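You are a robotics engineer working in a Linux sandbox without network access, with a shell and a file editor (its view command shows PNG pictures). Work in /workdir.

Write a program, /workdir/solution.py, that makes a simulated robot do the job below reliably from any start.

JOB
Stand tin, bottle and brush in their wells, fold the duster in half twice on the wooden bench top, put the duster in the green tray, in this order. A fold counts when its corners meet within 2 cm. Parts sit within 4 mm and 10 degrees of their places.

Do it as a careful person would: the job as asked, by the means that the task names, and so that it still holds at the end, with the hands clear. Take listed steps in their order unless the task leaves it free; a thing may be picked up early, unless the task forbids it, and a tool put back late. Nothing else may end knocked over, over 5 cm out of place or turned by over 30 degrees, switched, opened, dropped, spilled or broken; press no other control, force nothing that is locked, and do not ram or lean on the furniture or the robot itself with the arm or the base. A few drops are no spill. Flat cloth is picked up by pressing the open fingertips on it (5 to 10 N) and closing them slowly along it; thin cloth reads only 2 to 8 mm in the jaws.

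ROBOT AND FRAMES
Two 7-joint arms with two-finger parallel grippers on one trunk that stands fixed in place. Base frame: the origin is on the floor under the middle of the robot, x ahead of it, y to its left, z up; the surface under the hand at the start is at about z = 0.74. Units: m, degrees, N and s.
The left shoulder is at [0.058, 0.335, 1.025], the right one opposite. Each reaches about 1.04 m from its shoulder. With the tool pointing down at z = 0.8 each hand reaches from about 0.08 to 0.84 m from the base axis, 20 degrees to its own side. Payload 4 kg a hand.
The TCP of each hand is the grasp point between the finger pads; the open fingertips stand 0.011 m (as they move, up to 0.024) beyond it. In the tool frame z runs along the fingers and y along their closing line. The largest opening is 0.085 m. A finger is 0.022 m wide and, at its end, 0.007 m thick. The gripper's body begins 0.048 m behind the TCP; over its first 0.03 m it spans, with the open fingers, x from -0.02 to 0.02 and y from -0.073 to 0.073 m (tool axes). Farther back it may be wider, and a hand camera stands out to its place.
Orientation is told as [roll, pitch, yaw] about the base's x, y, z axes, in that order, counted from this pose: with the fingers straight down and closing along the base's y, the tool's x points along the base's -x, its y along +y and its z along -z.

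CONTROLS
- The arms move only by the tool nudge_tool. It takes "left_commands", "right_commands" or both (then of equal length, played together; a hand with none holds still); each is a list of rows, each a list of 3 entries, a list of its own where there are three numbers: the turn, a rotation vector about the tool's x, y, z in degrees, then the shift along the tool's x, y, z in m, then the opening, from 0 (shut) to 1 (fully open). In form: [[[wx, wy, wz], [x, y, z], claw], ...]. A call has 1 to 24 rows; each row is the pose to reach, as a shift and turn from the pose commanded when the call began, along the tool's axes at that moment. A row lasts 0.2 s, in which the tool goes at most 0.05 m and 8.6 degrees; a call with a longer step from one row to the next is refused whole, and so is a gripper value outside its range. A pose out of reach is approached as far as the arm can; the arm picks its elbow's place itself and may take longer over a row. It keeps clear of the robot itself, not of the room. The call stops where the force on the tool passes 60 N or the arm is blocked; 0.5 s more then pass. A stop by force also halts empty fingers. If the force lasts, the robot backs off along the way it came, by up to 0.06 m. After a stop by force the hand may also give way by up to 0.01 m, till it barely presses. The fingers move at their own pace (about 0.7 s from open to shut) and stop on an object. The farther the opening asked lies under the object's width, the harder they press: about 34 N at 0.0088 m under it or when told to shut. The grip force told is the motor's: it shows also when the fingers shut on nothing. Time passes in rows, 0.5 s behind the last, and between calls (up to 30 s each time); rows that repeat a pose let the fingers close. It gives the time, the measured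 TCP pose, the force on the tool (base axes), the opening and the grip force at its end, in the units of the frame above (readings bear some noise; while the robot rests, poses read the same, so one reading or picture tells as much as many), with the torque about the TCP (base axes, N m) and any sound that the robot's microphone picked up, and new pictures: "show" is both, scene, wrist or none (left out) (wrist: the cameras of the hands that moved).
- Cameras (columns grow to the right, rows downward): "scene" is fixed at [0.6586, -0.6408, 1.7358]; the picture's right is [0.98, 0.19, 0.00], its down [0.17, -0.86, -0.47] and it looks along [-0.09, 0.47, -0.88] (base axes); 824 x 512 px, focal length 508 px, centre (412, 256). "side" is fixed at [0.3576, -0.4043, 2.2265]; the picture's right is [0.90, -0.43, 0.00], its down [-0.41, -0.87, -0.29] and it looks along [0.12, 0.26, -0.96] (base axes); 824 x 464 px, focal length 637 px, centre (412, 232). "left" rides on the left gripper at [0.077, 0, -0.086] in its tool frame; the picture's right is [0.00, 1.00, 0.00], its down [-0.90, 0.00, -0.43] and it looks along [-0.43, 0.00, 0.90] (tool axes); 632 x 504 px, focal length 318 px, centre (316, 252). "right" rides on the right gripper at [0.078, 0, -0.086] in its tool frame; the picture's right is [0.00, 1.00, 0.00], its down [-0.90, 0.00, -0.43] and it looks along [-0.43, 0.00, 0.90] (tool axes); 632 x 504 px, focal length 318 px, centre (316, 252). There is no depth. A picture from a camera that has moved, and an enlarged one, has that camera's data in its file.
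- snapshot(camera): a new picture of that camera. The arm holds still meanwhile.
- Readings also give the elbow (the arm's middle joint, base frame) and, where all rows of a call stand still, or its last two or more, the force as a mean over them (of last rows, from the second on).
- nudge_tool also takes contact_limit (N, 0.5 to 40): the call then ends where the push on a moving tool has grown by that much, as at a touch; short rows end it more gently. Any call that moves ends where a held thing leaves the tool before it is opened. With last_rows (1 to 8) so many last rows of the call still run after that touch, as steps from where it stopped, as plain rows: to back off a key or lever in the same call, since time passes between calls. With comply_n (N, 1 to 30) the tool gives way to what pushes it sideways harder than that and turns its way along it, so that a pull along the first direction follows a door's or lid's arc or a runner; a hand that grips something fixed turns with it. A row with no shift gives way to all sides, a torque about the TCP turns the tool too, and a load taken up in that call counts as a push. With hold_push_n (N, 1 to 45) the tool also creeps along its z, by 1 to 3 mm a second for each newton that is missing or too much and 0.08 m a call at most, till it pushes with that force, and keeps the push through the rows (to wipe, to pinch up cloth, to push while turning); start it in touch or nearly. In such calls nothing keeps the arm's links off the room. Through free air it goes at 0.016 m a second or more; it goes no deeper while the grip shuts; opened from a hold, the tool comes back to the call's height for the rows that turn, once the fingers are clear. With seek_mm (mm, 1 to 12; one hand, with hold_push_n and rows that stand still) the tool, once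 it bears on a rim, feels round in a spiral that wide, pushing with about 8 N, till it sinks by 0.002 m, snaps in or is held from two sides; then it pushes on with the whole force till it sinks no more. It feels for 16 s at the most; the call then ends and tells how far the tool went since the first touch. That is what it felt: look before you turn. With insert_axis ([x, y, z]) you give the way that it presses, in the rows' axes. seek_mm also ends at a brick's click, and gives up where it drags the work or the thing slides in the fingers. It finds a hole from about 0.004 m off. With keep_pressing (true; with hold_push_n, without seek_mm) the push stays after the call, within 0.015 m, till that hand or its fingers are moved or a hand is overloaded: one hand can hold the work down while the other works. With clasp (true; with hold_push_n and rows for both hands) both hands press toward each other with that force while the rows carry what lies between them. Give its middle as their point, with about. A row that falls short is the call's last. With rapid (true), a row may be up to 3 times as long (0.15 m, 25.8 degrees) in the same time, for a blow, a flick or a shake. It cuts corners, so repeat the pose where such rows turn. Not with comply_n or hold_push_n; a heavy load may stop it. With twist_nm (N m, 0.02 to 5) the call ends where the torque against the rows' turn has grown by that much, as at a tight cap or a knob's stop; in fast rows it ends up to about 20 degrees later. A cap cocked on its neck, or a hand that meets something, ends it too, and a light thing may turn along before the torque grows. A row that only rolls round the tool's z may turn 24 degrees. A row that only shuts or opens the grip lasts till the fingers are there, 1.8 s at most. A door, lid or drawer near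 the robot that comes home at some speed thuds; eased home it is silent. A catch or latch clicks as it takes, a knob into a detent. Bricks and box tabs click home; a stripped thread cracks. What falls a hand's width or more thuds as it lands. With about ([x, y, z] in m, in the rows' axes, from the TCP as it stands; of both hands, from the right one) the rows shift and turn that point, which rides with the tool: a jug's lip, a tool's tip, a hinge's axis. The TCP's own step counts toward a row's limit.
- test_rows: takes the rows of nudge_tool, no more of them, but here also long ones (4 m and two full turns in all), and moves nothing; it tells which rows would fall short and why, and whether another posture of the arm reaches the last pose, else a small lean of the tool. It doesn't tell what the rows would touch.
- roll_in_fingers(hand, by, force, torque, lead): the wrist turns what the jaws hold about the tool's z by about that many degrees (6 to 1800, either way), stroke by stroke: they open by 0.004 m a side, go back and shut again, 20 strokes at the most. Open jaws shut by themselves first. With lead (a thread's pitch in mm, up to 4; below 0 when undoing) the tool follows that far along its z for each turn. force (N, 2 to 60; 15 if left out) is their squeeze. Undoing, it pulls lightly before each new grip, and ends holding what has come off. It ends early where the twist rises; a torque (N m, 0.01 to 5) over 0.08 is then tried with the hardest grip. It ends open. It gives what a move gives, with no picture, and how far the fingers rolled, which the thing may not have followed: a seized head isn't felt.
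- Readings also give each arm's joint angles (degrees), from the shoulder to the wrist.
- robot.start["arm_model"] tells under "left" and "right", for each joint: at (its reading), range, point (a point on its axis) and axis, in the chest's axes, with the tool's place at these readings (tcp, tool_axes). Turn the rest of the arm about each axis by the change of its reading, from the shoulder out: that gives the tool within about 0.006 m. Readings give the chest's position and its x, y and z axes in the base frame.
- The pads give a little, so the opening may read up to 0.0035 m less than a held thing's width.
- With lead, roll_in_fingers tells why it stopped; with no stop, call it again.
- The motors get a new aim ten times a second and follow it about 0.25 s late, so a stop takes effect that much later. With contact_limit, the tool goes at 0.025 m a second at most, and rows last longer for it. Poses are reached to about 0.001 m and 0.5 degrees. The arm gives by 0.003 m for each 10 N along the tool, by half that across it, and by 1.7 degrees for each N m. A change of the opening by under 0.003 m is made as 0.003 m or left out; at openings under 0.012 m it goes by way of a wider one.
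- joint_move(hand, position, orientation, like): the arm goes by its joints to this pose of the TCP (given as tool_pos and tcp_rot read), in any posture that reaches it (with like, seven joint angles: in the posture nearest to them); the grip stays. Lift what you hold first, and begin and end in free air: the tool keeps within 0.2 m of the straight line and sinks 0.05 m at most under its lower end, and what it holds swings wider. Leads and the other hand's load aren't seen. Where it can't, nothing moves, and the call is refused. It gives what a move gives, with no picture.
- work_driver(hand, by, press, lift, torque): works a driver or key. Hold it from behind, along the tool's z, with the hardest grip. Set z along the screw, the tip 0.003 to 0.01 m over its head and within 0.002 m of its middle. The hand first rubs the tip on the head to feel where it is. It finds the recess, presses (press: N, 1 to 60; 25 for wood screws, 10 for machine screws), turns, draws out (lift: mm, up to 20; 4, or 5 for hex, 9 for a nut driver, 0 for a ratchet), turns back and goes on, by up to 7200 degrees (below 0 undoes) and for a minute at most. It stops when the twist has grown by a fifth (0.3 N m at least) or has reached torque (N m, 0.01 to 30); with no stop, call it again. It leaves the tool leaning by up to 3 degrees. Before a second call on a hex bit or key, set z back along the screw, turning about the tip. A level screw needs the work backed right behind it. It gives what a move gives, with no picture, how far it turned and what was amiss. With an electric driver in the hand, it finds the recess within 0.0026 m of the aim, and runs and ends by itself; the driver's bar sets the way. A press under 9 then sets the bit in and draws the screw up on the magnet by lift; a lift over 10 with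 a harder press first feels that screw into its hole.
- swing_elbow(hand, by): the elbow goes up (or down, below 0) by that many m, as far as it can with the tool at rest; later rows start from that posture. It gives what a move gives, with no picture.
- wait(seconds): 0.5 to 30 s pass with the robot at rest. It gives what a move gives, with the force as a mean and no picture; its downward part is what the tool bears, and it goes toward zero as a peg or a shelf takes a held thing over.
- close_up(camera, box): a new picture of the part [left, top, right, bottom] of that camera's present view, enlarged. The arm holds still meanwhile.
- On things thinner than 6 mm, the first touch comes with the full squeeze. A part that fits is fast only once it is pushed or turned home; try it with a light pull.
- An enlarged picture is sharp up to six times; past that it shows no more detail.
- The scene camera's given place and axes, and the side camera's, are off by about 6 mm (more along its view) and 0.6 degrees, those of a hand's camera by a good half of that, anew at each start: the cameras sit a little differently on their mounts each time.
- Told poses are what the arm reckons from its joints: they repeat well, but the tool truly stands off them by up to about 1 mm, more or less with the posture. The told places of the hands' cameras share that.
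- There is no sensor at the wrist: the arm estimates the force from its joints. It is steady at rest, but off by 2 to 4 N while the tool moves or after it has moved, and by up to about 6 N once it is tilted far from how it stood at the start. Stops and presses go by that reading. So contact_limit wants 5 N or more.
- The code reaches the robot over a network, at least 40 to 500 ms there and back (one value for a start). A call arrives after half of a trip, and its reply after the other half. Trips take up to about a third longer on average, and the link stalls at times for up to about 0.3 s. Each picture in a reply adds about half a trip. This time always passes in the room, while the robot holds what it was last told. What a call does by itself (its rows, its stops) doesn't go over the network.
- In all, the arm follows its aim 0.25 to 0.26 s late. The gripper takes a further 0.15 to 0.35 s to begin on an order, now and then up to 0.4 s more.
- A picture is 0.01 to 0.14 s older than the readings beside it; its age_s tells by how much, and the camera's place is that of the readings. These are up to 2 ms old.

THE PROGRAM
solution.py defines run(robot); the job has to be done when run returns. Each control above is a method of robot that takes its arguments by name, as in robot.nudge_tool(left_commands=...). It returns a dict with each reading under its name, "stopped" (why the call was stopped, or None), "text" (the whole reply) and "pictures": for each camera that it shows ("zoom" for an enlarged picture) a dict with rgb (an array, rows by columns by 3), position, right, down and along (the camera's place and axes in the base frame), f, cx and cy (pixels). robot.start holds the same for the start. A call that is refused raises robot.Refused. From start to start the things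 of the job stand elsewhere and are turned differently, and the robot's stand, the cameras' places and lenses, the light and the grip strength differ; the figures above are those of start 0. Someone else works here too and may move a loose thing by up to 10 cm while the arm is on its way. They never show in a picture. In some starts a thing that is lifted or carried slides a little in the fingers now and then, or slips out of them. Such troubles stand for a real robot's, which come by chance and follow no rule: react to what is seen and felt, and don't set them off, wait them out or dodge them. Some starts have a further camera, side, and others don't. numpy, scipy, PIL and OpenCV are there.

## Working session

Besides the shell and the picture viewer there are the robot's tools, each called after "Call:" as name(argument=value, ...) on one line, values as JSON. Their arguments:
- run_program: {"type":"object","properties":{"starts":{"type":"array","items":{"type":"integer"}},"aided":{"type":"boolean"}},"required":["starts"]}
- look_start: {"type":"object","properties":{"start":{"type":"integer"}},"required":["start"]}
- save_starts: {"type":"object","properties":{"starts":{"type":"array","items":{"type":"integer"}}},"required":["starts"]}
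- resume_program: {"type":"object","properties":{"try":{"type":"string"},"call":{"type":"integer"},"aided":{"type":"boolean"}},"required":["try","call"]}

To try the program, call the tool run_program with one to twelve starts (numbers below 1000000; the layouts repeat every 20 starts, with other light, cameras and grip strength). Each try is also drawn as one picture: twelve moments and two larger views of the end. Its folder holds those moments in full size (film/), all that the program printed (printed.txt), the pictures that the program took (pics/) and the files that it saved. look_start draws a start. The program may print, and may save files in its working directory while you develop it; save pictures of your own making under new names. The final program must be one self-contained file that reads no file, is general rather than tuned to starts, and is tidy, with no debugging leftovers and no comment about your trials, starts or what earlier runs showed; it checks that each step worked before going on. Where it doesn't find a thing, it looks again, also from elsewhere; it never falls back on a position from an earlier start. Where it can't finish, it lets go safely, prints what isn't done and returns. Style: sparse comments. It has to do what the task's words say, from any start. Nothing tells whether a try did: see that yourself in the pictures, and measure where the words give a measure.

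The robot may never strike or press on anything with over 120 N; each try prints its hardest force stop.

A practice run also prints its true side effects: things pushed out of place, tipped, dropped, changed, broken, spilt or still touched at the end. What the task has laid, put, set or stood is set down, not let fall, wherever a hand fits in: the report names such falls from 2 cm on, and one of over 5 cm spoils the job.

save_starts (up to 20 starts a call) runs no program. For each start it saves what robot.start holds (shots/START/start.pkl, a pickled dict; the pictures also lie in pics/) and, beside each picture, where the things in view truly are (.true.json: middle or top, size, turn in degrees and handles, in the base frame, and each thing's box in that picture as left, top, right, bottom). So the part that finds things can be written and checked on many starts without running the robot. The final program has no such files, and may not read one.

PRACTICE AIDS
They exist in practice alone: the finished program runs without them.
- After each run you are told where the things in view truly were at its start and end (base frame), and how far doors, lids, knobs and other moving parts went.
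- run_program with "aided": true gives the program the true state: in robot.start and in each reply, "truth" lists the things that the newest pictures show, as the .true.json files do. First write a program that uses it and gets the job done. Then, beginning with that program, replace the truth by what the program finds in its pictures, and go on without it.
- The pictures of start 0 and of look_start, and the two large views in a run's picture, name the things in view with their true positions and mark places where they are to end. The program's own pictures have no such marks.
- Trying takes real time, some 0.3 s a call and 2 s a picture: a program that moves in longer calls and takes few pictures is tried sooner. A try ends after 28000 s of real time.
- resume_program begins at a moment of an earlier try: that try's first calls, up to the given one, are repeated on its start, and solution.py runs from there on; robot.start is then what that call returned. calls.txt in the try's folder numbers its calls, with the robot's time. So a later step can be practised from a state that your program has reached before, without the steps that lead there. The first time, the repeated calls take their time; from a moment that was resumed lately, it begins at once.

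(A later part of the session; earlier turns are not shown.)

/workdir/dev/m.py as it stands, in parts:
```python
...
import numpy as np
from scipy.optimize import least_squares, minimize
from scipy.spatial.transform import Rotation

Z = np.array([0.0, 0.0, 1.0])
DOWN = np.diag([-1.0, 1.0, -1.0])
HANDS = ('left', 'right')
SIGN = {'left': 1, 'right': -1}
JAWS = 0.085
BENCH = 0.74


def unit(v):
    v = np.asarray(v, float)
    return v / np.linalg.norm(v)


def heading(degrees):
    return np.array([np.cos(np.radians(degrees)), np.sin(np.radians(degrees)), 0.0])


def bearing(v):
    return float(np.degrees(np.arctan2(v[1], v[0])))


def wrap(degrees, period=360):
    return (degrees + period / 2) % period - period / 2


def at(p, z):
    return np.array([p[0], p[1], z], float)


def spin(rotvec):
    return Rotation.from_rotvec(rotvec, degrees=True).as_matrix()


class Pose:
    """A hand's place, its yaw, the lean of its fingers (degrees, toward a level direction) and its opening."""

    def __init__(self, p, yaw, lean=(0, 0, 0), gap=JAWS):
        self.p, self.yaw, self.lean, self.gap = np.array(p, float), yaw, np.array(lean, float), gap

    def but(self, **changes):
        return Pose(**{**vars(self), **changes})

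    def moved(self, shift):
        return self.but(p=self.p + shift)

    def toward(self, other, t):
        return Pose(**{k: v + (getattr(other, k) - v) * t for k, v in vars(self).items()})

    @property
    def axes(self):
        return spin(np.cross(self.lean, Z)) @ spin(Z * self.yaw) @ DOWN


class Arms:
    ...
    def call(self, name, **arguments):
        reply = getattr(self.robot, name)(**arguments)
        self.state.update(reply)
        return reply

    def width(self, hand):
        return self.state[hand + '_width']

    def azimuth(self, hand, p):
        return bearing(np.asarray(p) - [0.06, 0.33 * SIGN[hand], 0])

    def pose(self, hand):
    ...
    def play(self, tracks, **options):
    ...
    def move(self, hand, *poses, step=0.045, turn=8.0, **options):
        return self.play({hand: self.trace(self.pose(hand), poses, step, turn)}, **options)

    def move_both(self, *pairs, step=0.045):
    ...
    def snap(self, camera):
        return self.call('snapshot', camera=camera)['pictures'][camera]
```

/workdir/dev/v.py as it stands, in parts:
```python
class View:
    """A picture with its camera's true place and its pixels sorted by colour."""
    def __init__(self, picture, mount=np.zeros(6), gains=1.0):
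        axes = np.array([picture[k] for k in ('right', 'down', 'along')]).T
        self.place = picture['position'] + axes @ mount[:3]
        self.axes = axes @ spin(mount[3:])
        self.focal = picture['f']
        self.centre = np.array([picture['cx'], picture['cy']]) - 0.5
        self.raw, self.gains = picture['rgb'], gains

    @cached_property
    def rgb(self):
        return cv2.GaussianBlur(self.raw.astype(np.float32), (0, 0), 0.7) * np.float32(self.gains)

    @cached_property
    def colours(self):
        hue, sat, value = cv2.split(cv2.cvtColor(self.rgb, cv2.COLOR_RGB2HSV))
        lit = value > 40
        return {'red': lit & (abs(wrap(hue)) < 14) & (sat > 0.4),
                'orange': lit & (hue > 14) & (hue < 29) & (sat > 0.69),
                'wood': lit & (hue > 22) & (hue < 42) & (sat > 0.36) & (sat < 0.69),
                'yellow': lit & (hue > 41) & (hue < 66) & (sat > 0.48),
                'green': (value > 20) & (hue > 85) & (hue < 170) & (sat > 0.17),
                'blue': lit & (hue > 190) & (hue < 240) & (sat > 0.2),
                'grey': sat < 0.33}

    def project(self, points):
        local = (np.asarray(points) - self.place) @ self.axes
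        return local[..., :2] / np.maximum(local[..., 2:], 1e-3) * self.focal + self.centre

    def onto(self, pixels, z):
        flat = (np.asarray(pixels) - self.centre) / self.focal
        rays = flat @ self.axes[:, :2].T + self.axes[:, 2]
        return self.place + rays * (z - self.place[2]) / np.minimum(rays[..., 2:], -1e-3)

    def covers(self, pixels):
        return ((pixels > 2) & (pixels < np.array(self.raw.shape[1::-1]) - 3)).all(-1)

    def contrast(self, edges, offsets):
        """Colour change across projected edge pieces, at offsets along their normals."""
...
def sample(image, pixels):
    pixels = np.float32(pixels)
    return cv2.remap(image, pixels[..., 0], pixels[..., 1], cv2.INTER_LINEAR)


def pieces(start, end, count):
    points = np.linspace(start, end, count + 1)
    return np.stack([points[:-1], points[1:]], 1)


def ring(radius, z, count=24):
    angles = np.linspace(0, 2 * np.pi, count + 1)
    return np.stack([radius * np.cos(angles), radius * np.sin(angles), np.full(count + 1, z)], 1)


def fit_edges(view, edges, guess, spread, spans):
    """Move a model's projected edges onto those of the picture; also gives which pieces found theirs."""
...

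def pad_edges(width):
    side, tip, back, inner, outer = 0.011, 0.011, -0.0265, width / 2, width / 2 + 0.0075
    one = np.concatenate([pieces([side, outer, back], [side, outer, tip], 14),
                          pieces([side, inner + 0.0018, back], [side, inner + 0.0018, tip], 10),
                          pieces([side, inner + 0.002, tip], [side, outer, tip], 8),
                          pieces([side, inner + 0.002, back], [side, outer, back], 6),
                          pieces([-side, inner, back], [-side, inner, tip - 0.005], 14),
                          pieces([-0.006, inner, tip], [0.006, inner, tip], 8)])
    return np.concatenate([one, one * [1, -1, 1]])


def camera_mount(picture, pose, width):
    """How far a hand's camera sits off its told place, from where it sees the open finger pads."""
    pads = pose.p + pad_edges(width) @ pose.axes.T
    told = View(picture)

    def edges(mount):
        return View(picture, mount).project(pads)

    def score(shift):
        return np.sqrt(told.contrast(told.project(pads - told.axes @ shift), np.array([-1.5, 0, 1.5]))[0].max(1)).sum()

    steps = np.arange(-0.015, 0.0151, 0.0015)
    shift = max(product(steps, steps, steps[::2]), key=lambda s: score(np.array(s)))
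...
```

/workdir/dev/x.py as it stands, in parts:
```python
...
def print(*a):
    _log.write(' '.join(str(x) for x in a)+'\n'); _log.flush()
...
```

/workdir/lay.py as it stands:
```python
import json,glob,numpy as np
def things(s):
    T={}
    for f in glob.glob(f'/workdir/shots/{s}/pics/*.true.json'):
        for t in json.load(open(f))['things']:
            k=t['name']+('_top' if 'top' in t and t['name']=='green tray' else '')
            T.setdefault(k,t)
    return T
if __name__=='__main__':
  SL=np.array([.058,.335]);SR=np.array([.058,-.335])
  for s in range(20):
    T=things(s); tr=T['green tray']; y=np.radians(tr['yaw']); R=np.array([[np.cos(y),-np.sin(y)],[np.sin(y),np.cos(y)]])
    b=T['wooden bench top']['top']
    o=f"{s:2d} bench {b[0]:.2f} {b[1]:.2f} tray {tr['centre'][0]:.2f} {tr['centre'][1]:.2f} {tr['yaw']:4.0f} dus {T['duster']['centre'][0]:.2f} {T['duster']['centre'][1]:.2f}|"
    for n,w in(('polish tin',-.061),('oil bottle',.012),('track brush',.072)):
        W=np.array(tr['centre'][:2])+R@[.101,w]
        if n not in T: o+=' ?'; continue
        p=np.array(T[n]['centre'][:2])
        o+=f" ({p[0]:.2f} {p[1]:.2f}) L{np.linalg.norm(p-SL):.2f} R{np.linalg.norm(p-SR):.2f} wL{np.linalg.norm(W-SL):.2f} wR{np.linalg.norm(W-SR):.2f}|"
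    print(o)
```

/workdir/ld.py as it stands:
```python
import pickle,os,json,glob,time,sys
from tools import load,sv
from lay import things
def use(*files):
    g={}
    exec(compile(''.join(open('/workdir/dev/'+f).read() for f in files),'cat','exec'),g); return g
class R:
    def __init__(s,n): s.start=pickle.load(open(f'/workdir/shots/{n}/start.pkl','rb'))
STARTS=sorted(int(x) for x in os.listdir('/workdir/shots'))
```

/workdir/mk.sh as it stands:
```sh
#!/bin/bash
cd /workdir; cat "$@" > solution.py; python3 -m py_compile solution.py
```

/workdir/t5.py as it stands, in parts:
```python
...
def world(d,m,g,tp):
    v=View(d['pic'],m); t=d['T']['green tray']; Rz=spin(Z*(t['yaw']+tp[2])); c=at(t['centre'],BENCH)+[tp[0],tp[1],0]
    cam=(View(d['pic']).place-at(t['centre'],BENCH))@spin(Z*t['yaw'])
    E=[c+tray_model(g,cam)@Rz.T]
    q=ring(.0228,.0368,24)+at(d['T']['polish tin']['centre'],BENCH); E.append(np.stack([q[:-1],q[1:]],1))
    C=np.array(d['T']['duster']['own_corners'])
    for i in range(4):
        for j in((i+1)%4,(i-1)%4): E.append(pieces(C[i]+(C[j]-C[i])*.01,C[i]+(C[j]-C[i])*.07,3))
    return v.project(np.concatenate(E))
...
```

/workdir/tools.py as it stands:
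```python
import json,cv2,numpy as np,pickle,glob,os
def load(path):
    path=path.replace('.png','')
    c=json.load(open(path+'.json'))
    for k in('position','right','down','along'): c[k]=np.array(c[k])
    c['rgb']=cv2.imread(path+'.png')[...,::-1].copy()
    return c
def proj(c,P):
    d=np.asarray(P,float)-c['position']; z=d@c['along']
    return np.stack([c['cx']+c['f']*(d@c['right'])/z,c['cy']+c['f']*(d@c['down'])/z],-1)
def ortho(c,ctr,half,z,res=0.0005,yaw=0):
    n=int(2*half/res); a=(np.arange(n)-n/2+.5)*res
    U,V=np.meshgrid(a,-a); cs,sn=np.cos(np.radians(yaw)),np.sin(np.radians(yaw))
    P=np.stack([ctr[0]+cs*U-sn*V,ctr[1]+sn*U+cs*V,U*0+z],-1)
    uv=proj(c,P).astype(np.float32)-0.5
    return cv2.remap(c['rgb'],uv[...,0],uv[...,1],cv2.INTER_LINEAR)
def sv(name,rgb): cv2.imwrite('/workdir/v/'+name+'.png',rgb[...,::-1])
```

```bash
cd /workdir && python3 - <<'E'
import re
s=open('dev/v.py').read()
a=s.index('def pad_edges'); 
s=s[:a]+'''def pad_edges(width):
    one = np.concatenate([pieces([9.6, 7.7, 6], [9.7, 7.7, -23], 12), pieces([9.6, 2.5, 6], [9.9, 2.3, -23], 10),
                          pieces([9.6, 7.2, 9.15], [9.6, 3, 9.15], 6), pieces([9.8, 7.2, -25.85], [9.8, 3, -25.85], 6),
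                          pieces([-12.5, 0.9, -25], [-12.3, 0.8, 4], 14), pieces([6, 0.8, 12.1], [-6, 0.8, 12.1], 8)])
    one = one / 1000 + [0, width / 2, 0]
    return np.concatenate([one, one * [1, -1, 1]])


def camera_mount(picture, pose, width):
    """How far a hand's camera sits off its told place, from where it sees the open finger pads."""
    pads = pose.p + pad_edges(width) @ pose.axes.T
    told = View(picture)

    def score(shift):
        strength, _ = told.contrast(told.project(pads - told.axes @ shift), np.array([-1.5, 0, 1.5]))
        return np.sqrt(strength.max(1)).sum()

    steps = np.arange(-6, 7) * 0.0015
    shift = max(product(steps, steps, steps * 2), key=score)
    mount, hits = fit_edges(told, lambda m: View(picture, m).project(pads), np.r_[shift, 0, 0, 0],
                            np.repeat([0.004, 0.15], 3), (4, 3, 2, 2))
    return mount, hits.mean()
'''
open('dev/v.py','w').write(s)
E
cat > t8.py <<'E'
from t5 import *
g,X=pickle.load(open('bundle.pkl','rb'))
rel=np.array([d['pose'].axes.T@(d['pic']['position']-d['pose'].p) for d in D]); print(rel.mean(0)*1000,rel.std(0)*1000)
for n in('002_right','006_right','008_right','010_right'): pass
err=[];M={};Q=[]
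for d,r in zip(D,rel):
    m,q=camera_mount(d['pic'],d['pose'],d['w']); x=X[d['s'],d['h']]; M[d['s'],d['h']]=m; Q.append(q)
    # world-only fit
    v=View(d['pic']); xw,h=fit_edges(v,lambda y:world(d,y[:6],g[:12],y[6:]),x,np.array([.004]*3+[.25]*3+[.0003,.0003,.3]),(2,2))
    if h.sum()<90: continue
    A=d['pose'].axes; row=[]
    for dist in(.06,.3):
        P=d['pose'].p+A[:,2]*dist; e=View(d['pic'],m).onto(View(d['pic'],xw[:6]).project(P),P[2])-P; row+=list((A.T@e)[:2]*1000)
    err.append(row+list((r-rel.mean(0))*1000))
err=np.array(err); print(len(err),err.mean(0),err.std(0),abs(err).max(0)); print(np.corrcoef(err.T)[:4,4:]); print(np.sort(Q)[:6])
pickle.dump(M,open('mounts.pkl','wb'))
E
python3 t8.py
```

```text
[ 76.87  -0.02 -86.59] [0.44 0.45 0.41]
43 [ 0.21  0.21  0.02  0.3   0.09 -0.04 -0.28] [0.93 0.66 0.77 0.63 0.53 0.52 0.29] [2.13 1.77 2.13 2.15 1.58 1.23 0.72]
[[ 0.01 -0.14 -0.31]
 [-0.02 -0.16 -0.04]
 [-0.04 -0.14  0.05]
 [-0.1  -0.36 -0.13]]
[0.91 0.93 0.94 0.95 0.96 0.96]
```

```bash
cd /workdir && cat > dev/f.py <<'E'


def white_balance(view):
    """Channel gains that give the wood its standard colour."""
    grid = np.stack(np.meshgrid(np.arange(0.39, 0.68, 0.005), np.arange(-0.33, 0.28, 0.005), BENCH), -1)[:, :, 0]
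    colours = sample(view.rgb, view.project(grid)).reshape(-1, 3)
    red, green, blue = colours.T
    wood = (red > 70) & (red > green) & (green > 1.15 * blue) & (blue > 0.3 * red)
    return np.array([200, 155, 100]) / np.median(colours[wood], 0) if wood.sum() > 100 else 1.0


def best_rectangle(votes, size, z, yaws):
    """Centre and yaw of the level rectangle that holds most votes; votes are pairs of a view and an image."""
    cell = 0.004
    span = np.arange(-160, 161) * cell
    flat = np.stack(np.meshgrid(span, span, 0), -1)[:, :, 0]
    best = (-np.inf,)
    for yaw in yaws:
        grid = flat @ spin(Z * yaw).T + [0.53, -0.03, z]
        plan = sum(sample(np.float32(image), view.project(grid)) for view, image in votes)
        total = cv2.boxFilter(plan, -1, tuple(int(s / cell / 2) * 2 + 1 for s in size), normalize=False,
                              borderType=cv2.BORDER_CONSTANT)
        if total.max() > best[0]:
            best = total.max(), grid.reshape(-1, 3)[total.argmax()], yaw
    return best[1:]


def find_bench(views):
    votes = [(v, v.colours['wood'] - 0.5 * (v.colours['grey'] & (v.rgb[..., 1] > 110))) for v in views]
    centre, _ = best_rectangle(votes, TOP_SIZE, BENCH, [0])
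    return centre[:2] - TOP_SIZE / 2, centre[:2] + TOP_SIZE / 2


class Tray:
    HALF = np.array([0.1425, 0.1005])
    FLOOR, DECK, RIM = 0.004, 0.02, 0.0247

    def __init__(self, x, y, yaw):
        self.origin, self.yaw, self.axes = np.array([x, y, BENCH]), yaw, spin(Z * yaw)

    def point(self, local):
        return self.origin + np.asarray(local) @ self.axes.T

    def local(self, points):
        return (np.asarray(points) - self.origin) @ self.axes

    def well(self, item):
        return self.point([0.1019, item.well, self.FLOOR])

    @property
    def middle(self):
        return self.point([-0.04, 0, self.FLOOR])

    def edges(self, eye, empty):
        """The rims of the empty wells, the deck's edge and the outline as seen from eye, in the tray's axes."""
        rims = [ring(item.radius + 0.001, self.DECK) + [0.1019, item.well, 0] for item in empty]
        parts = [np.stack([rim[:-1], rim[1:]], 1) for rim in rims]
        parts.append(pieces([0.0621, -0.09, self.DECK], [0.0621, 0.09, self.DECK], 16))
        for axis, side in product((0, 1), (1, -1)):
            ends = np.zeros((2, 3))
            ends[:, axis] = side * self.HALF[axis]
            ends[:, 1 - axis] = np.array([0.9, -0.9]) * self.HALF[1 - axis]
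            ends[:, 2] = 0 if side * self.local(eye)[axis] > self.HALF[axis] else self.RIM
            parts.append(pieces(*ends, 14))
        return np.concatenate(parts)


def fit_tray(view, guess, empty, spans):
    model = guess.edges(view.place, empty)
    found, hits = fit_edges(view, lambda p: view.project(Tray(*p).point(model)), np.r_[guess.origin[:2], guess.yaw],
                            np.array([0.01, 0.01, 3]), spans)
    tray = Tray(*found)
    spots = view.project(tray.point(model.mean(1)))
    on_green = sample(cv2.dilate(np.float32(view.colours['green']), np.ones((5, 5))), spots[None])[0] > 0.5
    hits &= on_green
    inner = slice(0, -56)
    return tray, min(hits[inner].sum() / max(on_green[inner].sum(), 12), hits.sum() / 35)


def find_tray(view, empty, guess=None):
    if guess is not None:
        tray, quality = fit_tray(view, guess, empty, (5, 3, 2))
        if quality > 0.7:
            return tray
    votes = [(view, 1.0 * view.colours['green'] - view.colours['wood'] - view.colours['blue'])]
    centre, yaw = best_rectangle(votes, Tray.HALF * 2 + 0.004, BENCH + 0.018, range(0, 180, 3))
    tray, quality = max((fit_tray(view, Tray(*centre[:2], yaw + turn), empty, (9, 6, 4, 2, 2)) for turn in (0, 180)),
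                        key=lambda fit: fit[1])
    return tray if quality > 0.6 else None


class Item:
    """A round thing: its colour, its well, its slices (radius and height, twice, and a colour) and its grip."""

    def __init__(self, name, colour, well, slices, tip, bite):
        self.name, self.colour, self.well, self.tip, self.bite = name, colour, well, tip, bite
        self.rings = np.array([np.r_[ring(r0, z0), ring(r1, z1)] for r0, z0, r1, z1, _ in slices]) / 1000
        self.labels = [{colour: 1, 'grey': 2, None: 3}[s[4]] for s in slices]
        self.radius, self.height = self.rings[..., 0].max(), self.rings[..., 2].max()
        self.mark = self.rings[len(slices) - 1 - self.labels[::-1].index(1)][:, 2].mean()
        self.foot, self.axis = None, Z

    @property
    def upright(self):
        return self.axis[2] > 0.9

    def draw(self, view, foot, axis, corner, shape, zoom, sunk):
        side = unit(np.cross(axis, [0.6, 0.0, 0.8] if abs(axis[2]) < 0.5 else [1.0, 0, 0]))
        rings = np.maximum(self.rings, [-1, -1, sunk]) @ np.array([side, np.cross(axis, side), axis]) + foot
        pixels = np.int32(((view.project(rings) - corner + 0.5) * zoom - 0.5).clip(-1e4, 1e4) * 16)
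        image = np.zeros(shape, np.uint8)
        slices = list(zip(pixels, self.labels))
        for points, label in slices[::1 if (view.place - foot) @ axis > self.height / 2 else -1]:
            cv2.fillConvexPoly(image, cv2.convexHull(points), label, shift=4)
        return image

    def fit(self, view, placing, guess, steps, sunk=0.0):
        """Move the drawn thing onto its colours in the picture; placing turns parameters into foot and axis."""
        foot, axis = placing(np.array(guess))
        middle = foot + axis * self.height / 2
        half = int(np.clip((self.height / 2 + 0.03) * view.focal / np.linalg.norm(middle - view.place), 15, 220))
        corner = np.int32(view.project(middle)) - half
        zoom = max(1, 130 // half)
        span = (np.arange(2 * half * zoom) + 0.5) / zoom - 0.5
        grid = np.stack(np.meshgrid(span, span), -1) + corner
        own = sample(np.float32(view.patches(self.colour)), grid)
        grey = sample(np.float32(view.colours['grey']), grid)
        total = own.sum()

        def mismatch(params):
            image = self.draw(view, *placing(guess + params * steps), corner, own.shape, zoom, sunk)
            mine, pale = image == 1, image == 2
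            shared = own[mine].sum()
            overlap = shared / (mine.sum() + total - shared + 1)
            return 1 - overlap * (0.6 + 0.4 * (grey[pale].mean() if pale.any() else 1))

        count = len(guess)
        best = minimize(mismatch, np.zeros(count), method='Nelder-Mead', options={
            'initial_simplex': np.r_[np.zeros((1, count)), np.eye(count)], 'xatol': 0.03, 'fatol': 0.002})
        return (1 - best.fun, *placing(guess + best.x * steps))

    def find(self, view, ground):
        """The best match in a picture, standing or lying: its score, foot and axis. ground gives heights."""
        count, _, stats, centres = cv2.connectedComponentsWithStats(np.uint8(view.patches(self.colour)))
        fits = [(0, None, Z)]
        for index in sorted(range(1, count), key=lambda i: -stats[i, cv2.CC_STAT_AREA])[:4]:
            spot = view.onto(centres[index], BENCH + self.mark)
            z = ground(spot)
            if z is None or stats[index, cv2.CC_STAT_AREA] < 15:
                continue
            fits.append(self.fit(view, lambda p: (at(p, z), Z), spot[:2], 0.003))
            if fits[-1][0] > 0.66:
                break

            def lying(p):
                return at(p, z + self.radius) - heading(p[2]) * self.mark, heading(p[2])

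            spot = view.onto(centres[index], z + self.radius)
            fits += [self.fit(view, lying, np.r_[spot[:2], turn], np.array([0.003, 0.003, 25]))
                     for turn in range(0, 360, 60)]
        return max(fits, key=lambda fit: fit[0] + 0.08 * fit[2][2])


def job_items():
    return [Item('tin', 'red', -0.0618, [(24.5, 0, 24.5, 28, 'red'), (25, 28, 25, 36, None),
                                         (25, 36, 24.5, 36.7, 'grey'), (22.8, 36.8, 22.8, 36.8, 'red')], 0.020, 0.006),
            Item('bottle', 'yellow', 0.0102, [(17, 0, 17, 58, 'grey'), (17, 58, 8, 69, 'grey'),
                                              (3, 83, 1.5, 98, 'yellow'), (9, 72, 9, 82, 'yellow')], 0.033, 0.012),
            Item('brush', 'orange', 0.0702, [(11, 0, 11, 30, 'orange'), (11, 30, 8.7, 51, 'orange'),
                                             (10, 51, 10, 65, None), (10, 65, 10.2, 86, 'grey')], 0.023, 0.012)]
E
python3 - <<'E'
s=open('/workdir/dev/v.py').read()
s=s.replace('''    def project(self, points):''','''    def patches(self, colour):
        """The pixels of a colour, without specks and with lettering filled in."""
        return binary_fill_holes(binary_opening(self.colours[colour], np.ones((2, 2))))

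    def project(self, points):''')
open('/workdir/dev/v.py','w').write(s)
s=open('/workdir/dev/m.py').read()
s=s.replace("from scipy.optimize","from scipy.ndimage import binary_fill_holes, binary_opening\nfrom scipy.optimize").replace("BENCH = 0.74\n","BENCH = 0.74\nTOP_SIZE = np.array([0.453, 0.825])\n")
open('/workdir/dev/m.py','w').write(s)
E
cat > t9.py <<'E'
from ld import *
globals().update(use('m.py','v.py','f.py'))
np.set_printoptions(precision=2,suppress=True,linewidth=200)
M=pickle.load(open('mounts.pkl','rb')); NAME={'tin':'polish tin','bottle':'oil bottle','brush':'track brush'}
px={k:[] for k in('tin','bottle','brush','wood','grey','left')}
for s in STARTS:
    a=Arms(R(s)); T=things(s)
    for h in HANDS:
        p=a.state['pictures'][h]; v=View(p,M[s,h],white_balance(View(p,M[s,h]))); hsv=cv2.cvtColor(v.rgb,cv2.COLOR_RGB2HSV)
        for it in job_items():
            im=it.draw(v,at(T[NAME[it.name]]['centre'],BENCH),Z,np.zeros(2),(504,632),1,0); im[280:]=0
            m=cv2.erode(np.uint8(im==1),np.ones((3,3)))>0
            if m.sum()>10: px[it.name].append(np.percentile(np.c_[wrap(hsv[m][:,0]),hsv[m][:,1:]],[15,50,85],axis=0))
            m=cv2.erode(np.uint8(im==2),np.ones((3,3)))>0
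            if m.sum()>10: px['grey'].append(np.percentile(hsv[m],[15,50,85],axis=0))
        b=T['wooden bench top']['top']; U,V=np.meshgrid(np.arange(632),np.arange(504)); W=v.onto(np.stack([U,V],-1),BENCH)-b
        m=(abs(W[...,0])<.21)&(abs(W[...,1])<.4)&(V<280)&(hsv[...,0]>10)&(hsv[...,0]<60)&(hsv[...,1]>.2)
        if m.sum()>1000: px['wood'].append(np.percentile(hsv[m],[1,50,98],axis=0))
        m=(abs(W[...,0])<.21)&(W[...,1]>.43)&(V<280)&(hsv[...,2]>100)
        if m.sum()>1000: px['left'].append(np.percentile(hsv[m],[15,50,85],axis=0))
for k,x in px.items():
    x=np.array(x); print(k,len(x))
    for c in range(3): print('  ','hsv'[c],'lo',np.percentile(x[:,0,c],[0,10,50]),'med',np.percentile(x[:,1,c],[0,50,100]),'hi',np.percentile(x[:,2,c],[50,90,100]))
E
python3 t9.py
```

```text
tin 28
   h lo [3.42 5.5  5.76] med [ 4.77  6.44 10.31] hi [11.5  14.52 16.66]
   s lo [0.45 0.49 0.53] med [0.67 0.71 0.78] hi [0.74 0.78 0.8 ]
   v lo [ 86.98 101.56 132.5 ] med [100.17 213.79 240.05] hi [225.14 238.67 254.41]
bottle 24
   h lo [38.88 39.75 40.81] med [40.83 42.12 44.69] hi [43.34 43.99 48.68]
   s lo [0.44 0.56 0.64] med [0.71 0.74 0.77] hi [0.8  0.81 0.83]
   v lo [173.18 181.41 198.63] med [191.51 232.5  253.  ] hi [253.49 264.01 276.26]
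brush 21
   h lo [20.92 22.63 23.48] med [22.72 23.82 25.44] hi [24.77 25.66 25.87]
   s lo [0.59 0.68 0.74] med [0.64 0.82 0.89] hi [0.84 0.88 0.9 ]
   v lo [102.34 137.4  155.07] med [119.36 175.22 223.2 ] hi [185.87 233.99 245.82]
wood 80
   h lo [16.23 21.69 29.5 ] med [32.37 33.04 33.82] hi [35.08 39.06 42.85]
   s lo [0.22 0.23 0.31] med [0.45 0.48 0.5 ] hi [0.53 0.54 0.66]
   v lo [ 80.76 110.27 128.62] med [185.86 203.79 214.53] hi [233.16 245.6  256.28]
grey 43
   h lo [23.68 27.53 33.01] med [27.91 34.57 37.24] hi [ 36.47  38.51 226.84]
   s lo [0.03 0.12 0.18] med [0.15 0.21 0.31] hi [0.28 0.31 0.38]
   v lo [ 61.11  68.19 165.92] med [ 62.41 199.1  247.23] hi [243.6  259.27 270.89]
left 40
   h lo [36.49 36.85 37.97] med [37.22 38.73 40.78] hi [39.46 40.27 48.43]
   s lo [0.24 0.26 0.29] med [0.26 0.3  0.34] hi [0.32 0.34 0.36]
   v lo [172.23 183.18 193.54] med [197.62 220.09 241.47] hi [234.43 244.95 256.53]
```

```bash
cd /workdir && python3 - <<'E'
s=open('/workdir/dev/v.py').read()
a=s.index("        return {'red'"); b=s.index("    def patches")
s=s[:a]+'''        return {'red': lit & (abs(wrap(hue)) < 15) & (sat > 0.45),
                'orange': lit & (hue > 16) & (hue < 28.5) & (sat > 0.6),
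                'wood': lit & (hue > 27) & (hue < 38) & (sat > 0.39) & (sat < 0.62),
                'yellow': lit & (hue > 37.5) & (hue < 64) & (sat > 0.57),
                'green': (value > 20) & (hue > 70) & (hue < 170) & (sat > 0.2),
                'blue': lit & (hue > 185) & (hue < 250) & (sat > 0.15),
                'grey': sat < 0.38}

'''+s[b:]
open('/workdir/dev/v.py','w').write(s)
E
cat > t10.py <<'E'
from ld import *
globals().update(use('m.py','v.py','f.py'))
np.set_printoptions(precision=2,suppress=True,linewidth=200)
M=pickle.load(open('mounts.pkl','rb')); NAME={'tin':'polish tin','bottle':'oil bottle','brush':'track brush'}
E={k:[] for k in('bench','tray','tin','bottle','brush')}; tm=np.zeros(3)
for s in STARTS:
    a=Arms(R(s)); T=things(s); V={}
    for h in HANDS:
        p=a.state['pictures'][h]; V[h]=View(p,M[s,h],white_balance(View(p,M[s,h])))
    t=time.time(); lo,hi=find_bench(V.values()); e=((lo+hi)/2-T['wooden bench top']['top'][:2])*1000; E['bench'].append(e); tm[0]+=time.time()-t
    if abs(e).max()>12: print(s,'bench',e)
    t=time.time(); tr=find_tray(V['right'],job_items()); g=T['green tray']; tm[1]+=time.time()-t
    if tr is None: print(s,'no tray')
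    else:
        e=np.r_[(tr.origin[:2]-g['centre'][:2])*1000,wrap(tr.yaw-g['yaw'])]; E['tray'].append(np.r_[e,fit_tray(V['right'],tr,job_items(),(2,))[1]])
        if abs(e).max()>3: print(s,'tray',e)
    ground=lambda p: BENCH if (p[:2]>lo-.02).all() and (p[:2]<hi+.02).all() else None
    for it in job_items():
        c=np.array(T[NAME[it.name]]['centre'])
        for h in HANDS:
            t=time.time(); sc,foot,ax=it.find(V[h],ground); tm[2]+=time.time()-t
            uv=V[h].project(at(c,BENCH+it.mark)); clear=V[h].covers(uv) and (uv[1]<280 or 240<uv[0]<390)
            if sc>0.5:
                e=(foot-c)[:2]*1000
                if abs(e).max()>4 or ax[2]<1: print(s,h,it.name,round(sc,2),e,ax,uv,clear)
                else: E[it.name].append(np.r_[e,sc])
            elif clear: print(s,h,it.name,'missed',round(sc,2),uv)
for k,x in E.items(): x=np.array(x); print(k,len(x),x.mean(0),x.std(0),x.min(0))
print(tm/len(STARTS))
E
python3 t10.py
```

```text
0 bench [-10.  13.]
0 right brush 0.59 [ 8.53 14.28] [-0.44 -0.9   0.  ] [634.27 361.55] False
3 left bottle 0.81 [144.52  -3.24] [-1.    0.01  0.  ] [302.07 387.59] True
6 bench [ 8. 15.]
8 bench [13. 13.]
8 left brush missed 0.46 [354.65 122.86]
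10 bench [ 7. 13.]
11 bench [-7. 13.]
11 right tin 0.84 [2.9  4.65] [0. 0. 1.] [597.12 364.97] False
13 bench [ 8. 15.]
15 bench [ 8. 13.]
18 bench [ 9. 13.]
18 right tin 0.52 [-18.89 -14.69] [0.96 0.27 0.  ] [654.17 364.59] False
19 bench [12. -9.]
124 right bottle 0.57 [ 65.34 145.96] [ 0.01 -1.    0.  ] [568.78 399.35] False
127 right tin 0.52 [ -5.1  -21.86] [-0.17  0.99  0.  ] [642.76 321.17] False
128 bench [ 9. 13.]
130 bench [ 7. 13.]
131 bench [ 9. 13.]
133 bench [ 9. 15.]
136 bench [12. 11.]
137 bench [ 8. 15.]
138 bench [-11.  13.]
bench 40 [6.33 8.2 ] [6.13 7.96] [-11.  -9.]
tray 40 [-0.22 -0.04  0.13  0.99] [0.8  0.73 0.31 0.02] [-1.96 -1.73 -0.54  0.9 ]
tin 46 [0.26 0.27 0.81] [0.93 0.68 0.06] [-1.91 -1.4   0.64]
bottle 43 [0.66 0.5  0.79] [1.21 1.08 0.05] [-2.75 -1.51  0.71]
brush 46 [0.17 0.37 0.84] [0.96 0.71 0.07] [-2.01 -1.71  0.54]
[0.05 0.52 0.41]
```

```bash
cd /workdir && sed -i 's/TOP_SIZE = np.array(\[0.453, 0.825\])/TOP_SIZE = np.array([0.472, 0.848])/' dev/m.py && python3 t10.py | grep bench; cat > dev/j.py <<'E'


class Trouble(Exception):
    pass


def reach(gap):
    """How far the fingertips stand beyond the TCP at this opening."""
    return np.sqrt(0.0573 ** 2 - (gap / 2 - 0.005) ** 2) - 0.0328


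def hand_spheres(pose):
    half, tip = pose.gap / 2, reach(pose.gap)
    side = [[x, half + 0.004, tip - z, 0.005] for x in (-0.007, 0.007) for z in (0.004, 0.016, 0.028)]
    side += [[0, half + 0.014, tip - 0.042, 0.016], [0, 0.044 + half * 0.25, -0.06, 0.02], [0.085, 0.018, -0.105, 0.028]]
    body = [[0, 0, -0.074, 0.026], [0.05, 0, -0.14, 0.035], [-0.055, 0, -0.115, 0.026]]
    body += [[0, 0, -z, 0.048] for z in (0.12, 0.17, 0.23, 0.3)]
    spheres = np.r_[side, np.array(side) * [1, -1, 1, 1], body]
    return pose.p + spheres[:, :3] @ pose.axes.T, spheres[:, 3]


def within_reach(hand, pose):
    arm = pose.p - 0.309 * pose.axes[:, 2] - [0.058, 0.335 * SIGN[hand], 1.025]
    return (0.28 < np.linalg.norm(arm) < 0.718 and pose.lean @ unit(arm) > -16
            and abs(pose.yaw - bearing(arm) - 180 * SIGN[hand]) < 135)


def standing_grip(item, foot, tilt, yaw, spare=0.01):
    """The hand round a standing thing, leaning by tilt toward the side of its camera."""
    pose = Pose(foot, yaw, -heading(yaw) * tilt, 2 * (item.radius + spare))
    height = item.tip + 0.011 * abs(np.sin(np.radians(tilt))) + item.bite * np.cos(np.radians(tilt))
    return pose.moved(Z * height - pose.axes[:, 2] * (reach(2 * item.radius) - item.bite))


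class Bench(Arms):
    """The arms with their cameras and what these have seen."""

    def __init__(self, robot):
        super().__init__(robot)
        self.items, self.tray, self.seated = job_items(), None, []
        self.mount, self.gains = {}, {}

    def survey_pose(self, hand, y=0.23, x=0.44):
        return Pose([x, y * SIGN[hand], 1.08], 180 * SIGN[hand], X * 10)

    def parked(self, hand):
        return Pose([0.33, 0.55 * SIGN[hand], 1.0], 200 * SIGN[hand])

    def begin(self):
        first = [(h, self.state['pictures'][h], self.pose(h), self.width(h)) for h in HANDS]
        for hand in HANDS:
            if self.state[hand + '_joint angles'][1] < 0:
                self.raise_elbow(hand)
        self.move_both({h: self.survey_pose(h) for h in HANDS})
        second = [(h, self.snap(h), self.pose(h), self.width(h)) for h in HANDS]
        for hand in HANDS:
            fits = [camera_mount(*seen) for h, *seen in first + second if h == hand]
            best = max(quality for _, quality in fits)
            self.mount[hand] = np.mean([mount for mount, quality in fits if quality > best - 0.1], 0)
        self.gains = {h: white_balance(View(picture, self.mount[h])) for h, picture, *_ in second}
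        views = [View(picture, self.mount[h], self.gains[h]) for h, picture, *_ in first + second]
        self.low, self.high = find_bench(views)
        self.tray = find_tray(views[3], self.items) or find_tray(views[1], self.items)
        for view in views:
            self.spot_items(view)

    def raise_elbow(self, hand):
        try:
            self.call('joint_move', hand=hand, position=[0.36, 0.3 * SIGN[hand], 1.1],
                      orientation=[0, 0, 180], like=[0, 5, 0, 100, 0, 75, 0])
        except self.robot.Refused as refusal:
            print(refusal)

    def look(self, hand):
        return View(self.snap(hand), self.mount[hand], self.gains[hand])

    def ground(self, p):
        """The height of what a thing would stand on there; None off the wooden top."""
        if (p[:2] < self.low - 0.02).any() or (p[:2] > self.high + 0.02).any():
            return None
        in_tray = self.tray and (abs(self.tray.local(p)[:2]) < Tray.HALF).all()
        return BENCH + Tray.FLOOR * bool(in_tray)

    def spot_items(self, view, skip=None):
        seen = []
        for item in self.items:
            if item not in self.seated and item is not skip:
                score, foot, axis = item.find(view, self.ground)
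                if score > 0.62:
                    item.foot, item.axis = foot, axis
                    seen.append(item)
        return seen

    def clearance(self, centres, radii, skip=None):
        """The least distance of these spheres from the wall, the things on the top and those beside it."""
        beside = np.maximum(centres[:, 1] - self.high[1], self.low[1] - centres[:, 1])
        gaps = [self.high[0] - centres[:, 0]]
        for start, height in ((0.035, 0.03), (0.1, 0.125)):
            gaps.append(np.hypot(np.maximum(start - beside, 0), np.maximum(centres[:, 2] - BENCH - height, 0)))
        for item in self.items:
            if item is not skip and item.foot is not None:
                along = (centres - item.foot) @ item.axis
                across = np.linalg.norm(centres - item.foot - along[:, None] * item.axis, axis=1) - item.radius
                beyond = np.maximum(along - item.height, -along)
                gaps.append(np.hypot(np.maximum(across, 0), np.maximum(beyond, 0)))
        return (np.min(gaps, 0) - radii).min()

    def room(self, hand, pose, skip):
        """The clearance of a grip and of the way to it; far below zero where the arm can't go there."""
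        way = [pose.backed(d) for d in (0, 0.035, 0.07, HOVER)]
        if not all(within_reach(hand, p) for p in way[::3]):
            return -1
        return min(self.clearance(*hand_spheres(p), skip) for p in way)

    def go(self, hand, pose):
        """Move the empty hand over the things on the top, the other one out of its way."""
        now = self.pose(hand)
        over = [p.but(p=at(p.p, max(p.p[2], SAFE))) for p in (now, pose)]
        near = np.linalg.norm(now.p - pose.p) < 0.03 and abs(now.yaw - pose.yaw) < 10
        other = HANDS[hand == 'left']
        if np.linalg.norm(self.pose(other).p - self.parked(other).p) > 0.05:
            idle = self.pose(other)
            self.move(other, idle.but(p=at(idle.p, max(idle.p[2], SAFE))), self.parked(other))
        return self.move(hand, pose) if near else self.move(hand, *over, pose)


class Stowing(Bench):
    """Standing the tin, the bottle and the brush in their wells."""

    def best_yaw(self, hand, item, foot, tilt, spare, wanted):
        def merit(yaw):
            return min(self.room(hand, standing_grip(item, foot, tilt, yaw, spare), item), 0.018) - 2e-5 * abs(yaw - wanted)

        return max((merit(yaw), yaw) for yaw in self.azimuth(hand, foot) + SIGN[hand] * np.arange(50, 311, 10))

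    def plan(self, item, goal):
        """The hand, its lean and its yaw that take a standing thing to goal with most room."""
        options = []
        for hand, tilt in product(HANDS, (0, 12, 22, 30, 37, 44)):
            take, yaw = self.best_yaw(hand, item, item.foot, tilt, 0.01, self.azimuth(hand, item.foot) + 180 * SIGN[hand])
            put, _ = self.best_yaw(hand, item, goal, tilt, 0.005, yaw)
            options.append((min(take, put) - 1.5e-4 * tilt - 0.003 * (hand == 'left'), hand, tilt, yaw))
        return max(options)

    def approach(self, item, hand, grip):
        """Come up to a thing by stages, checking that it is still where it was seen; grip gives the pose for it."""
        for back in (HOVER, 0.045):
            (self.go if back == HOVER else self.move)(hand, grip().backed(back))
            foot, axis = item.foot, item.axis
            if item not in self.spot_items(self.look(hand)):
                item.foot = None
            if item.foot is None or np.linalg.norm(item.foot - foot) > 0.008 or item.axis @ axis < 0.97:
                self.move(hand, self.pose(hand).backed(HOVER - back))
                return False
        pose = grip()
        self.move(hand, pose.backed(0.03), pose, step=0.015)
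        self.play({hand: [pose.but(gap=2 * item.radius + g) for g in (0.012, 0.006, 0.001, -0.004, -0.01, -0.01, -0.01)]})
        if abs(self.width(hand) - 2 * item.radius) < 0.006:
            return True
        self.let_go(hand, item)
        return False

    def let_go(self, hand, item):
        pose = self.pose(hand).but(gap=2 * item.radius + 0.01)
        self.play({hand: [pose.but(gap=2 * item.radius + 0.004), pose, pose]})
        self.move(hand, pose.backed(0.03), step=0.015)
        self.move(hand, pose.backed(HOVER))

    def carry(self, item, hand, tilt, yaw, goal, goal_yaw):
        """Take a thing to just over goal, no higher than the things in between require."""
        count = int(max(np.linalg.norm(goal - item.foot) / 0.03, abs(goal_yaw - yaw) / 7)) + 2
        feet, yaws = np.linspace(at(item.foot, BENCH), at(goal, BENCH), count), np.linspace(yaw, goal_yaw, count)

        def held(i, lift):
            return standing_grip(item, feet[i] + Z * lift, tilt, yaws[i], -0.005)

        def clear(i, lift):
            body = feet[i] + Z * (lift + np.linspace(item.radius * 0.7, item.height, 4))[:, None]
            return min(self.clearance(*hand_spheres(held(i, lift).but(gap=2 * item.radius)), item),
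                       self.clearance(body, item.radius, item)) > (0.012 if 1 < i < count - 2 else 0.004)

        needed = [next((lift for lift in (0.04, 0.06, 0.08, 0.1) if clear(i, lift)), 0.12) for i in range(count)]
        lifts = [max(needed[max(i - 1, 0):i + 2]) for i in range(count)]
        return self.move(hand, *[held(i, lifts[i]) for i in range(count)], held(-1, 0.04), step=0.035)

    def insert(self, item, hand, tilt, yaw):
        def held(lift):
            return standing_grip(item, self.tray.well(item) + Z * lift, tilt, yaw, -0.005)

        if self.move(hand, held(0.024), step=0.02):
            return False
        self.move(hand, held(-0.003), step=0.005, contact_limit=6)
        self.note('touch', item, hand)
        if self.pose(hand).p[2] > held(0.006).p[2]:
            pose = self.pose(hand)
            self.play({hand: [pose] * 3}, hold_push_n=9, seek_mm=5, insert_axis=(-Z @ pose.axes).tolist())
            self.note('seek', item, hand)
        return self.pose(hand).p[2] < held(0.008).p[2]

    def stand(self, item):
        for _ in range(4):
            if item.foot is None or not item.upright:
                raise Trouble('lost')
            merit, hand, tilt, yaw = self.plan(item, self.tray.well(item))
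            print(item.name, hand, tilt, round(yaw), round(merit, 4))
            if not self.approach(item, hand, lambda: standing_grip(item, item.foot, tilt, yaw)):
                continue
            self.note('gripped', item, hand)
            goal = self.tray.well(item)
            _, goal_yaw = self.best_yaw(hand, item, goal, tilt, 0.005, yaw)
            self.carry(item, hand, tilt, yaw, goal, goal_yaw)
            self.tray = find_tray(self.look(hand), [i for i in self.items if i not in self.seated], self.tray) or self.tray
            self.note('hover', item, hand)
            ok = self.insert(item, hand, tilt, goal_yaw)
            self.let_go(hand, item)
            self.look(hand)
            self.note('done %s' % ok, item, hand)
            item.foot = self.tray.well(item)
            self.seated.append(item)
            return
E
python3 - <<'E'
s=open('/workdir/dev/m.py').read()
s=s.replace("Z = np.array([0.0, 0.0, 1.0])","X, Y, Z = np.eye(3)").replace("BENCH = 0.74\n","BENCH = 0.74\nSAFE = 0.89\nHOVER = 0.1\n")
s=s.replace('''    def toward(self''','''    def backed(self, distance):
        return self.moved(-distance * self.axes[:, 2])

    def toward(self''')
s=s.replace('''    @property
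    def axes''','''    @cached_property
    def axes''')
s=s.replace("return Pose(**{**vars(self), **changes})","return Pose(**{**{k: getattr(self, k) for k in self.FIELDS}, **changes})")
s=s.replace("return Pose(**{k: v + (getattr(other, k) - v) * t for k, v in vars(self).items()})","return Pose(*(getattr(self, k) * (1 - t) + getattr(other, k) * t for k in self.FIELDS))")
s=s.replace('''and its opening."""
''','''and its opening."""
    FIELDS = ('p', 'yaw', 'lean', 'gap')
''')
open('/workdir/dev/m.py','w').write(s)
E
cat > dev/d.py <<'E'

import traceback,time,os,re
_log=open('log.txt','w')
np.set_printoptions(precision=1,suppress=True,linewidth=200)
def print(*a):
    _log.write(' '.join(str(x) for x in a)+'\n'); _log.flush()
NAME={'tin':'polish tin','bottle':'oil bottle','brush':'track brush'}
def variant(): return int(re.search(r'start(\d+)', os.getcwd()).group(1))//20
def thing(a,name): return next((t for t in a.state.get('truth',[]) if t['name']==name),None)
def note(a,tag,item,hand):
    t=thing(a,NAME[item.name]); p=a.pose(hand); g=thing(a,'green tray')
    s=f"{a.state['time']:.0f}s {tag} w{a.width(hand)*1000:.1f} F{np.round(a.state[hand+'_wrist_force']).astype(int)}"
    if t:
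        c=np.array(t['centre']); s+=f" inhand{(c-p.p)@p.axes*1000} tilt{t['tilt']} z{(t['foot_top_z'][0]-BENCH)*1000:.0f}"
        if g: s+=f" well{(c-Tray(*g['centre'][:2],g['yaw']).well(item))[:2]*1000} tray{(a.tray.origin-g['centre'])[:2]*1000}"
    if tag=='seek': s+=' '+' '.join(l for l in a.state['text'].split('\n') if not l.startswith(('left_','right_','time','chest')))[:300]
    print(s)
Bench.note=note
E
cat > dev/r1.py <<'E'
def run(robot):
    a=Stowing(robot)
    try:
        a.begin(); print(a.state['left_joint angles'],a.state['right_joint angles'])
        for it in a.items:
            t=thing(a,NAME[it.name]); print(it.name,None if it.foot is None or not t else (it.foot-t['centre'])[:2]*1000,it.axis)
        for it in a.items: a.stand(it)
    except Exception: print(traceback.format_exc())
E
cat > t11.py <<'E'
from ld import *
globals().update(use('m.py','v.py','f.py','j.py'))
NAME={'tin':'polish tin','bottle':'oil bottle','brush':'track brush'}
for s in range(20):
    a=Stowing(R(s)); T=things(s); g=T['green tray']; a.tray=Tray(*g['centre'][:2],g['yaw']); b=np.array(T['wooden bench top']['top'][:2]); a.low,a.high=b-TOP_SIZE/2,b+TOP_SIZE/2
    for it in a.items: it.foot=at(T[NAME[it.name]]['centre'],BENCH)
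    o=f'{s:2d} '; t=time.time()
    for it in a.items:
        m,h,tilt,yaw=a.plan(it,a.tray.well(it)); tk=a.best_yaw(h,it,it.foot,tilt,.01,yaw); pt=a.best_yaw(h,it,a.tray.well(it),tilt,.005,yaw)
        o+=f'| {h[0]} {tilt:2d} y{yaw:5.0f}>{pt[1]:5.0f} {tk[0]*1000:4.0f} {pt[0]*1000:4.0f} '; it.foot=a.tray.well(it)
    print(o,round(time.time()-t,1))
E
python3 t11.py
```

```text
bench 40 [0.52 1.3 ] [1.75 1.52] [-4. -1.]
 0 | r 22 y -132> -131   18   18 | r 30 y -137> -135   18   18 | r 30 y -143> -230   18   16  1.0
 1 | r 30 y -129> -125   18   18 | r 12 y -124> -127   18   18 | r 44 y -165> -241   18   16  1.2
 2 | r 30 y -141>  -90   18   17 | r 22 y -131> -103   18   17 | r  0 y -125> -125   18   18  1.1
 3 | r 30 y -164> -164   18   18 | r 30 y -163> -168   18   18 | r 22 y -129> -243   18   16  1.0
 4 | r 30 y -133> -134   18   18 | r 37 y -167> -168   18   18 | r  0 y -121> -122   18   18  1.2
 5 | r 30 y -124> -123   18   18 | l 44 y  169>  170   18   18 | r 37 y -141> -264   12   -2  1.2
 6 | r 30 y -139> -136   18   18 | r 12 y -122> -143   18   18 | l  0 y  176>  175   18   18  1.3
 7 | l 22 y  176>  176   15   18 | r 22 y -124> -121   18   18 | l  0 y  187>  150   18   17  1.2
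 8 | r 30 y -132> -131   18   18 | r  0 y -111> -103   18   18 | r 12 y -121> -196   18   16  1.3
 9 | r 22 y -130> -127   18   18 | r 12 y -137> -130   18   18 | r 22 y -111> -214   18   16  1.4
10 | r 30 y -130> -117   18   18 | r 12 y -120> -151   18   17 | r 30 y -124> -114   18    1  1.3
11 | r 44 y -137> -153   18   18 | r 22 y -123> -127   18   18 | r 44 y -131> -252   18   15  1.1
12 | r 30 y -135> -131   18   18 | r 12 y -120> -124   18   18 | r 37 y -130> -239   18   16  1.4
13 | r 37 y -105> -109   16   18 | r 12 y -130> -146   18   18 | l  0 y  179>  182   18   18  1.6
14 | r 12 y -133> -125   18   18 | r 12 y -125> -127   18   18 | r 30 y -182> -231   17   17  1.2
15 | r 37 y -176> -199   18   18 | r 12 y -115> -110   18   18 | r 12 y -123> -213   18   16  1.3
16 | r  0 y -130> -133   18   18 | r 30 y -177> -156   18   18 | r 22 y -142> -231   18   16  1.2
17 | r 12 y -128> -125   18   18 | r 37 y -160> -158   18   18 | r 30 y -134> -252   18   16  1.1
18 | r 44 y -163> -198   18   17 | r 12 y -130> -125   18   18 | r 30 y -162> -142   18   18  1.1
19 | l 37 y  145>  140   18   18 | r 22 y -130> -133   18   18 | r 37 y -153> -227   18   17  1.1
```

```bash
cd /workdir && ./mk.sh dev/m.py dev/v.py dev/f.py dev/j.py dev/d.py dev/r1.py
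```

```text
(no output)
```

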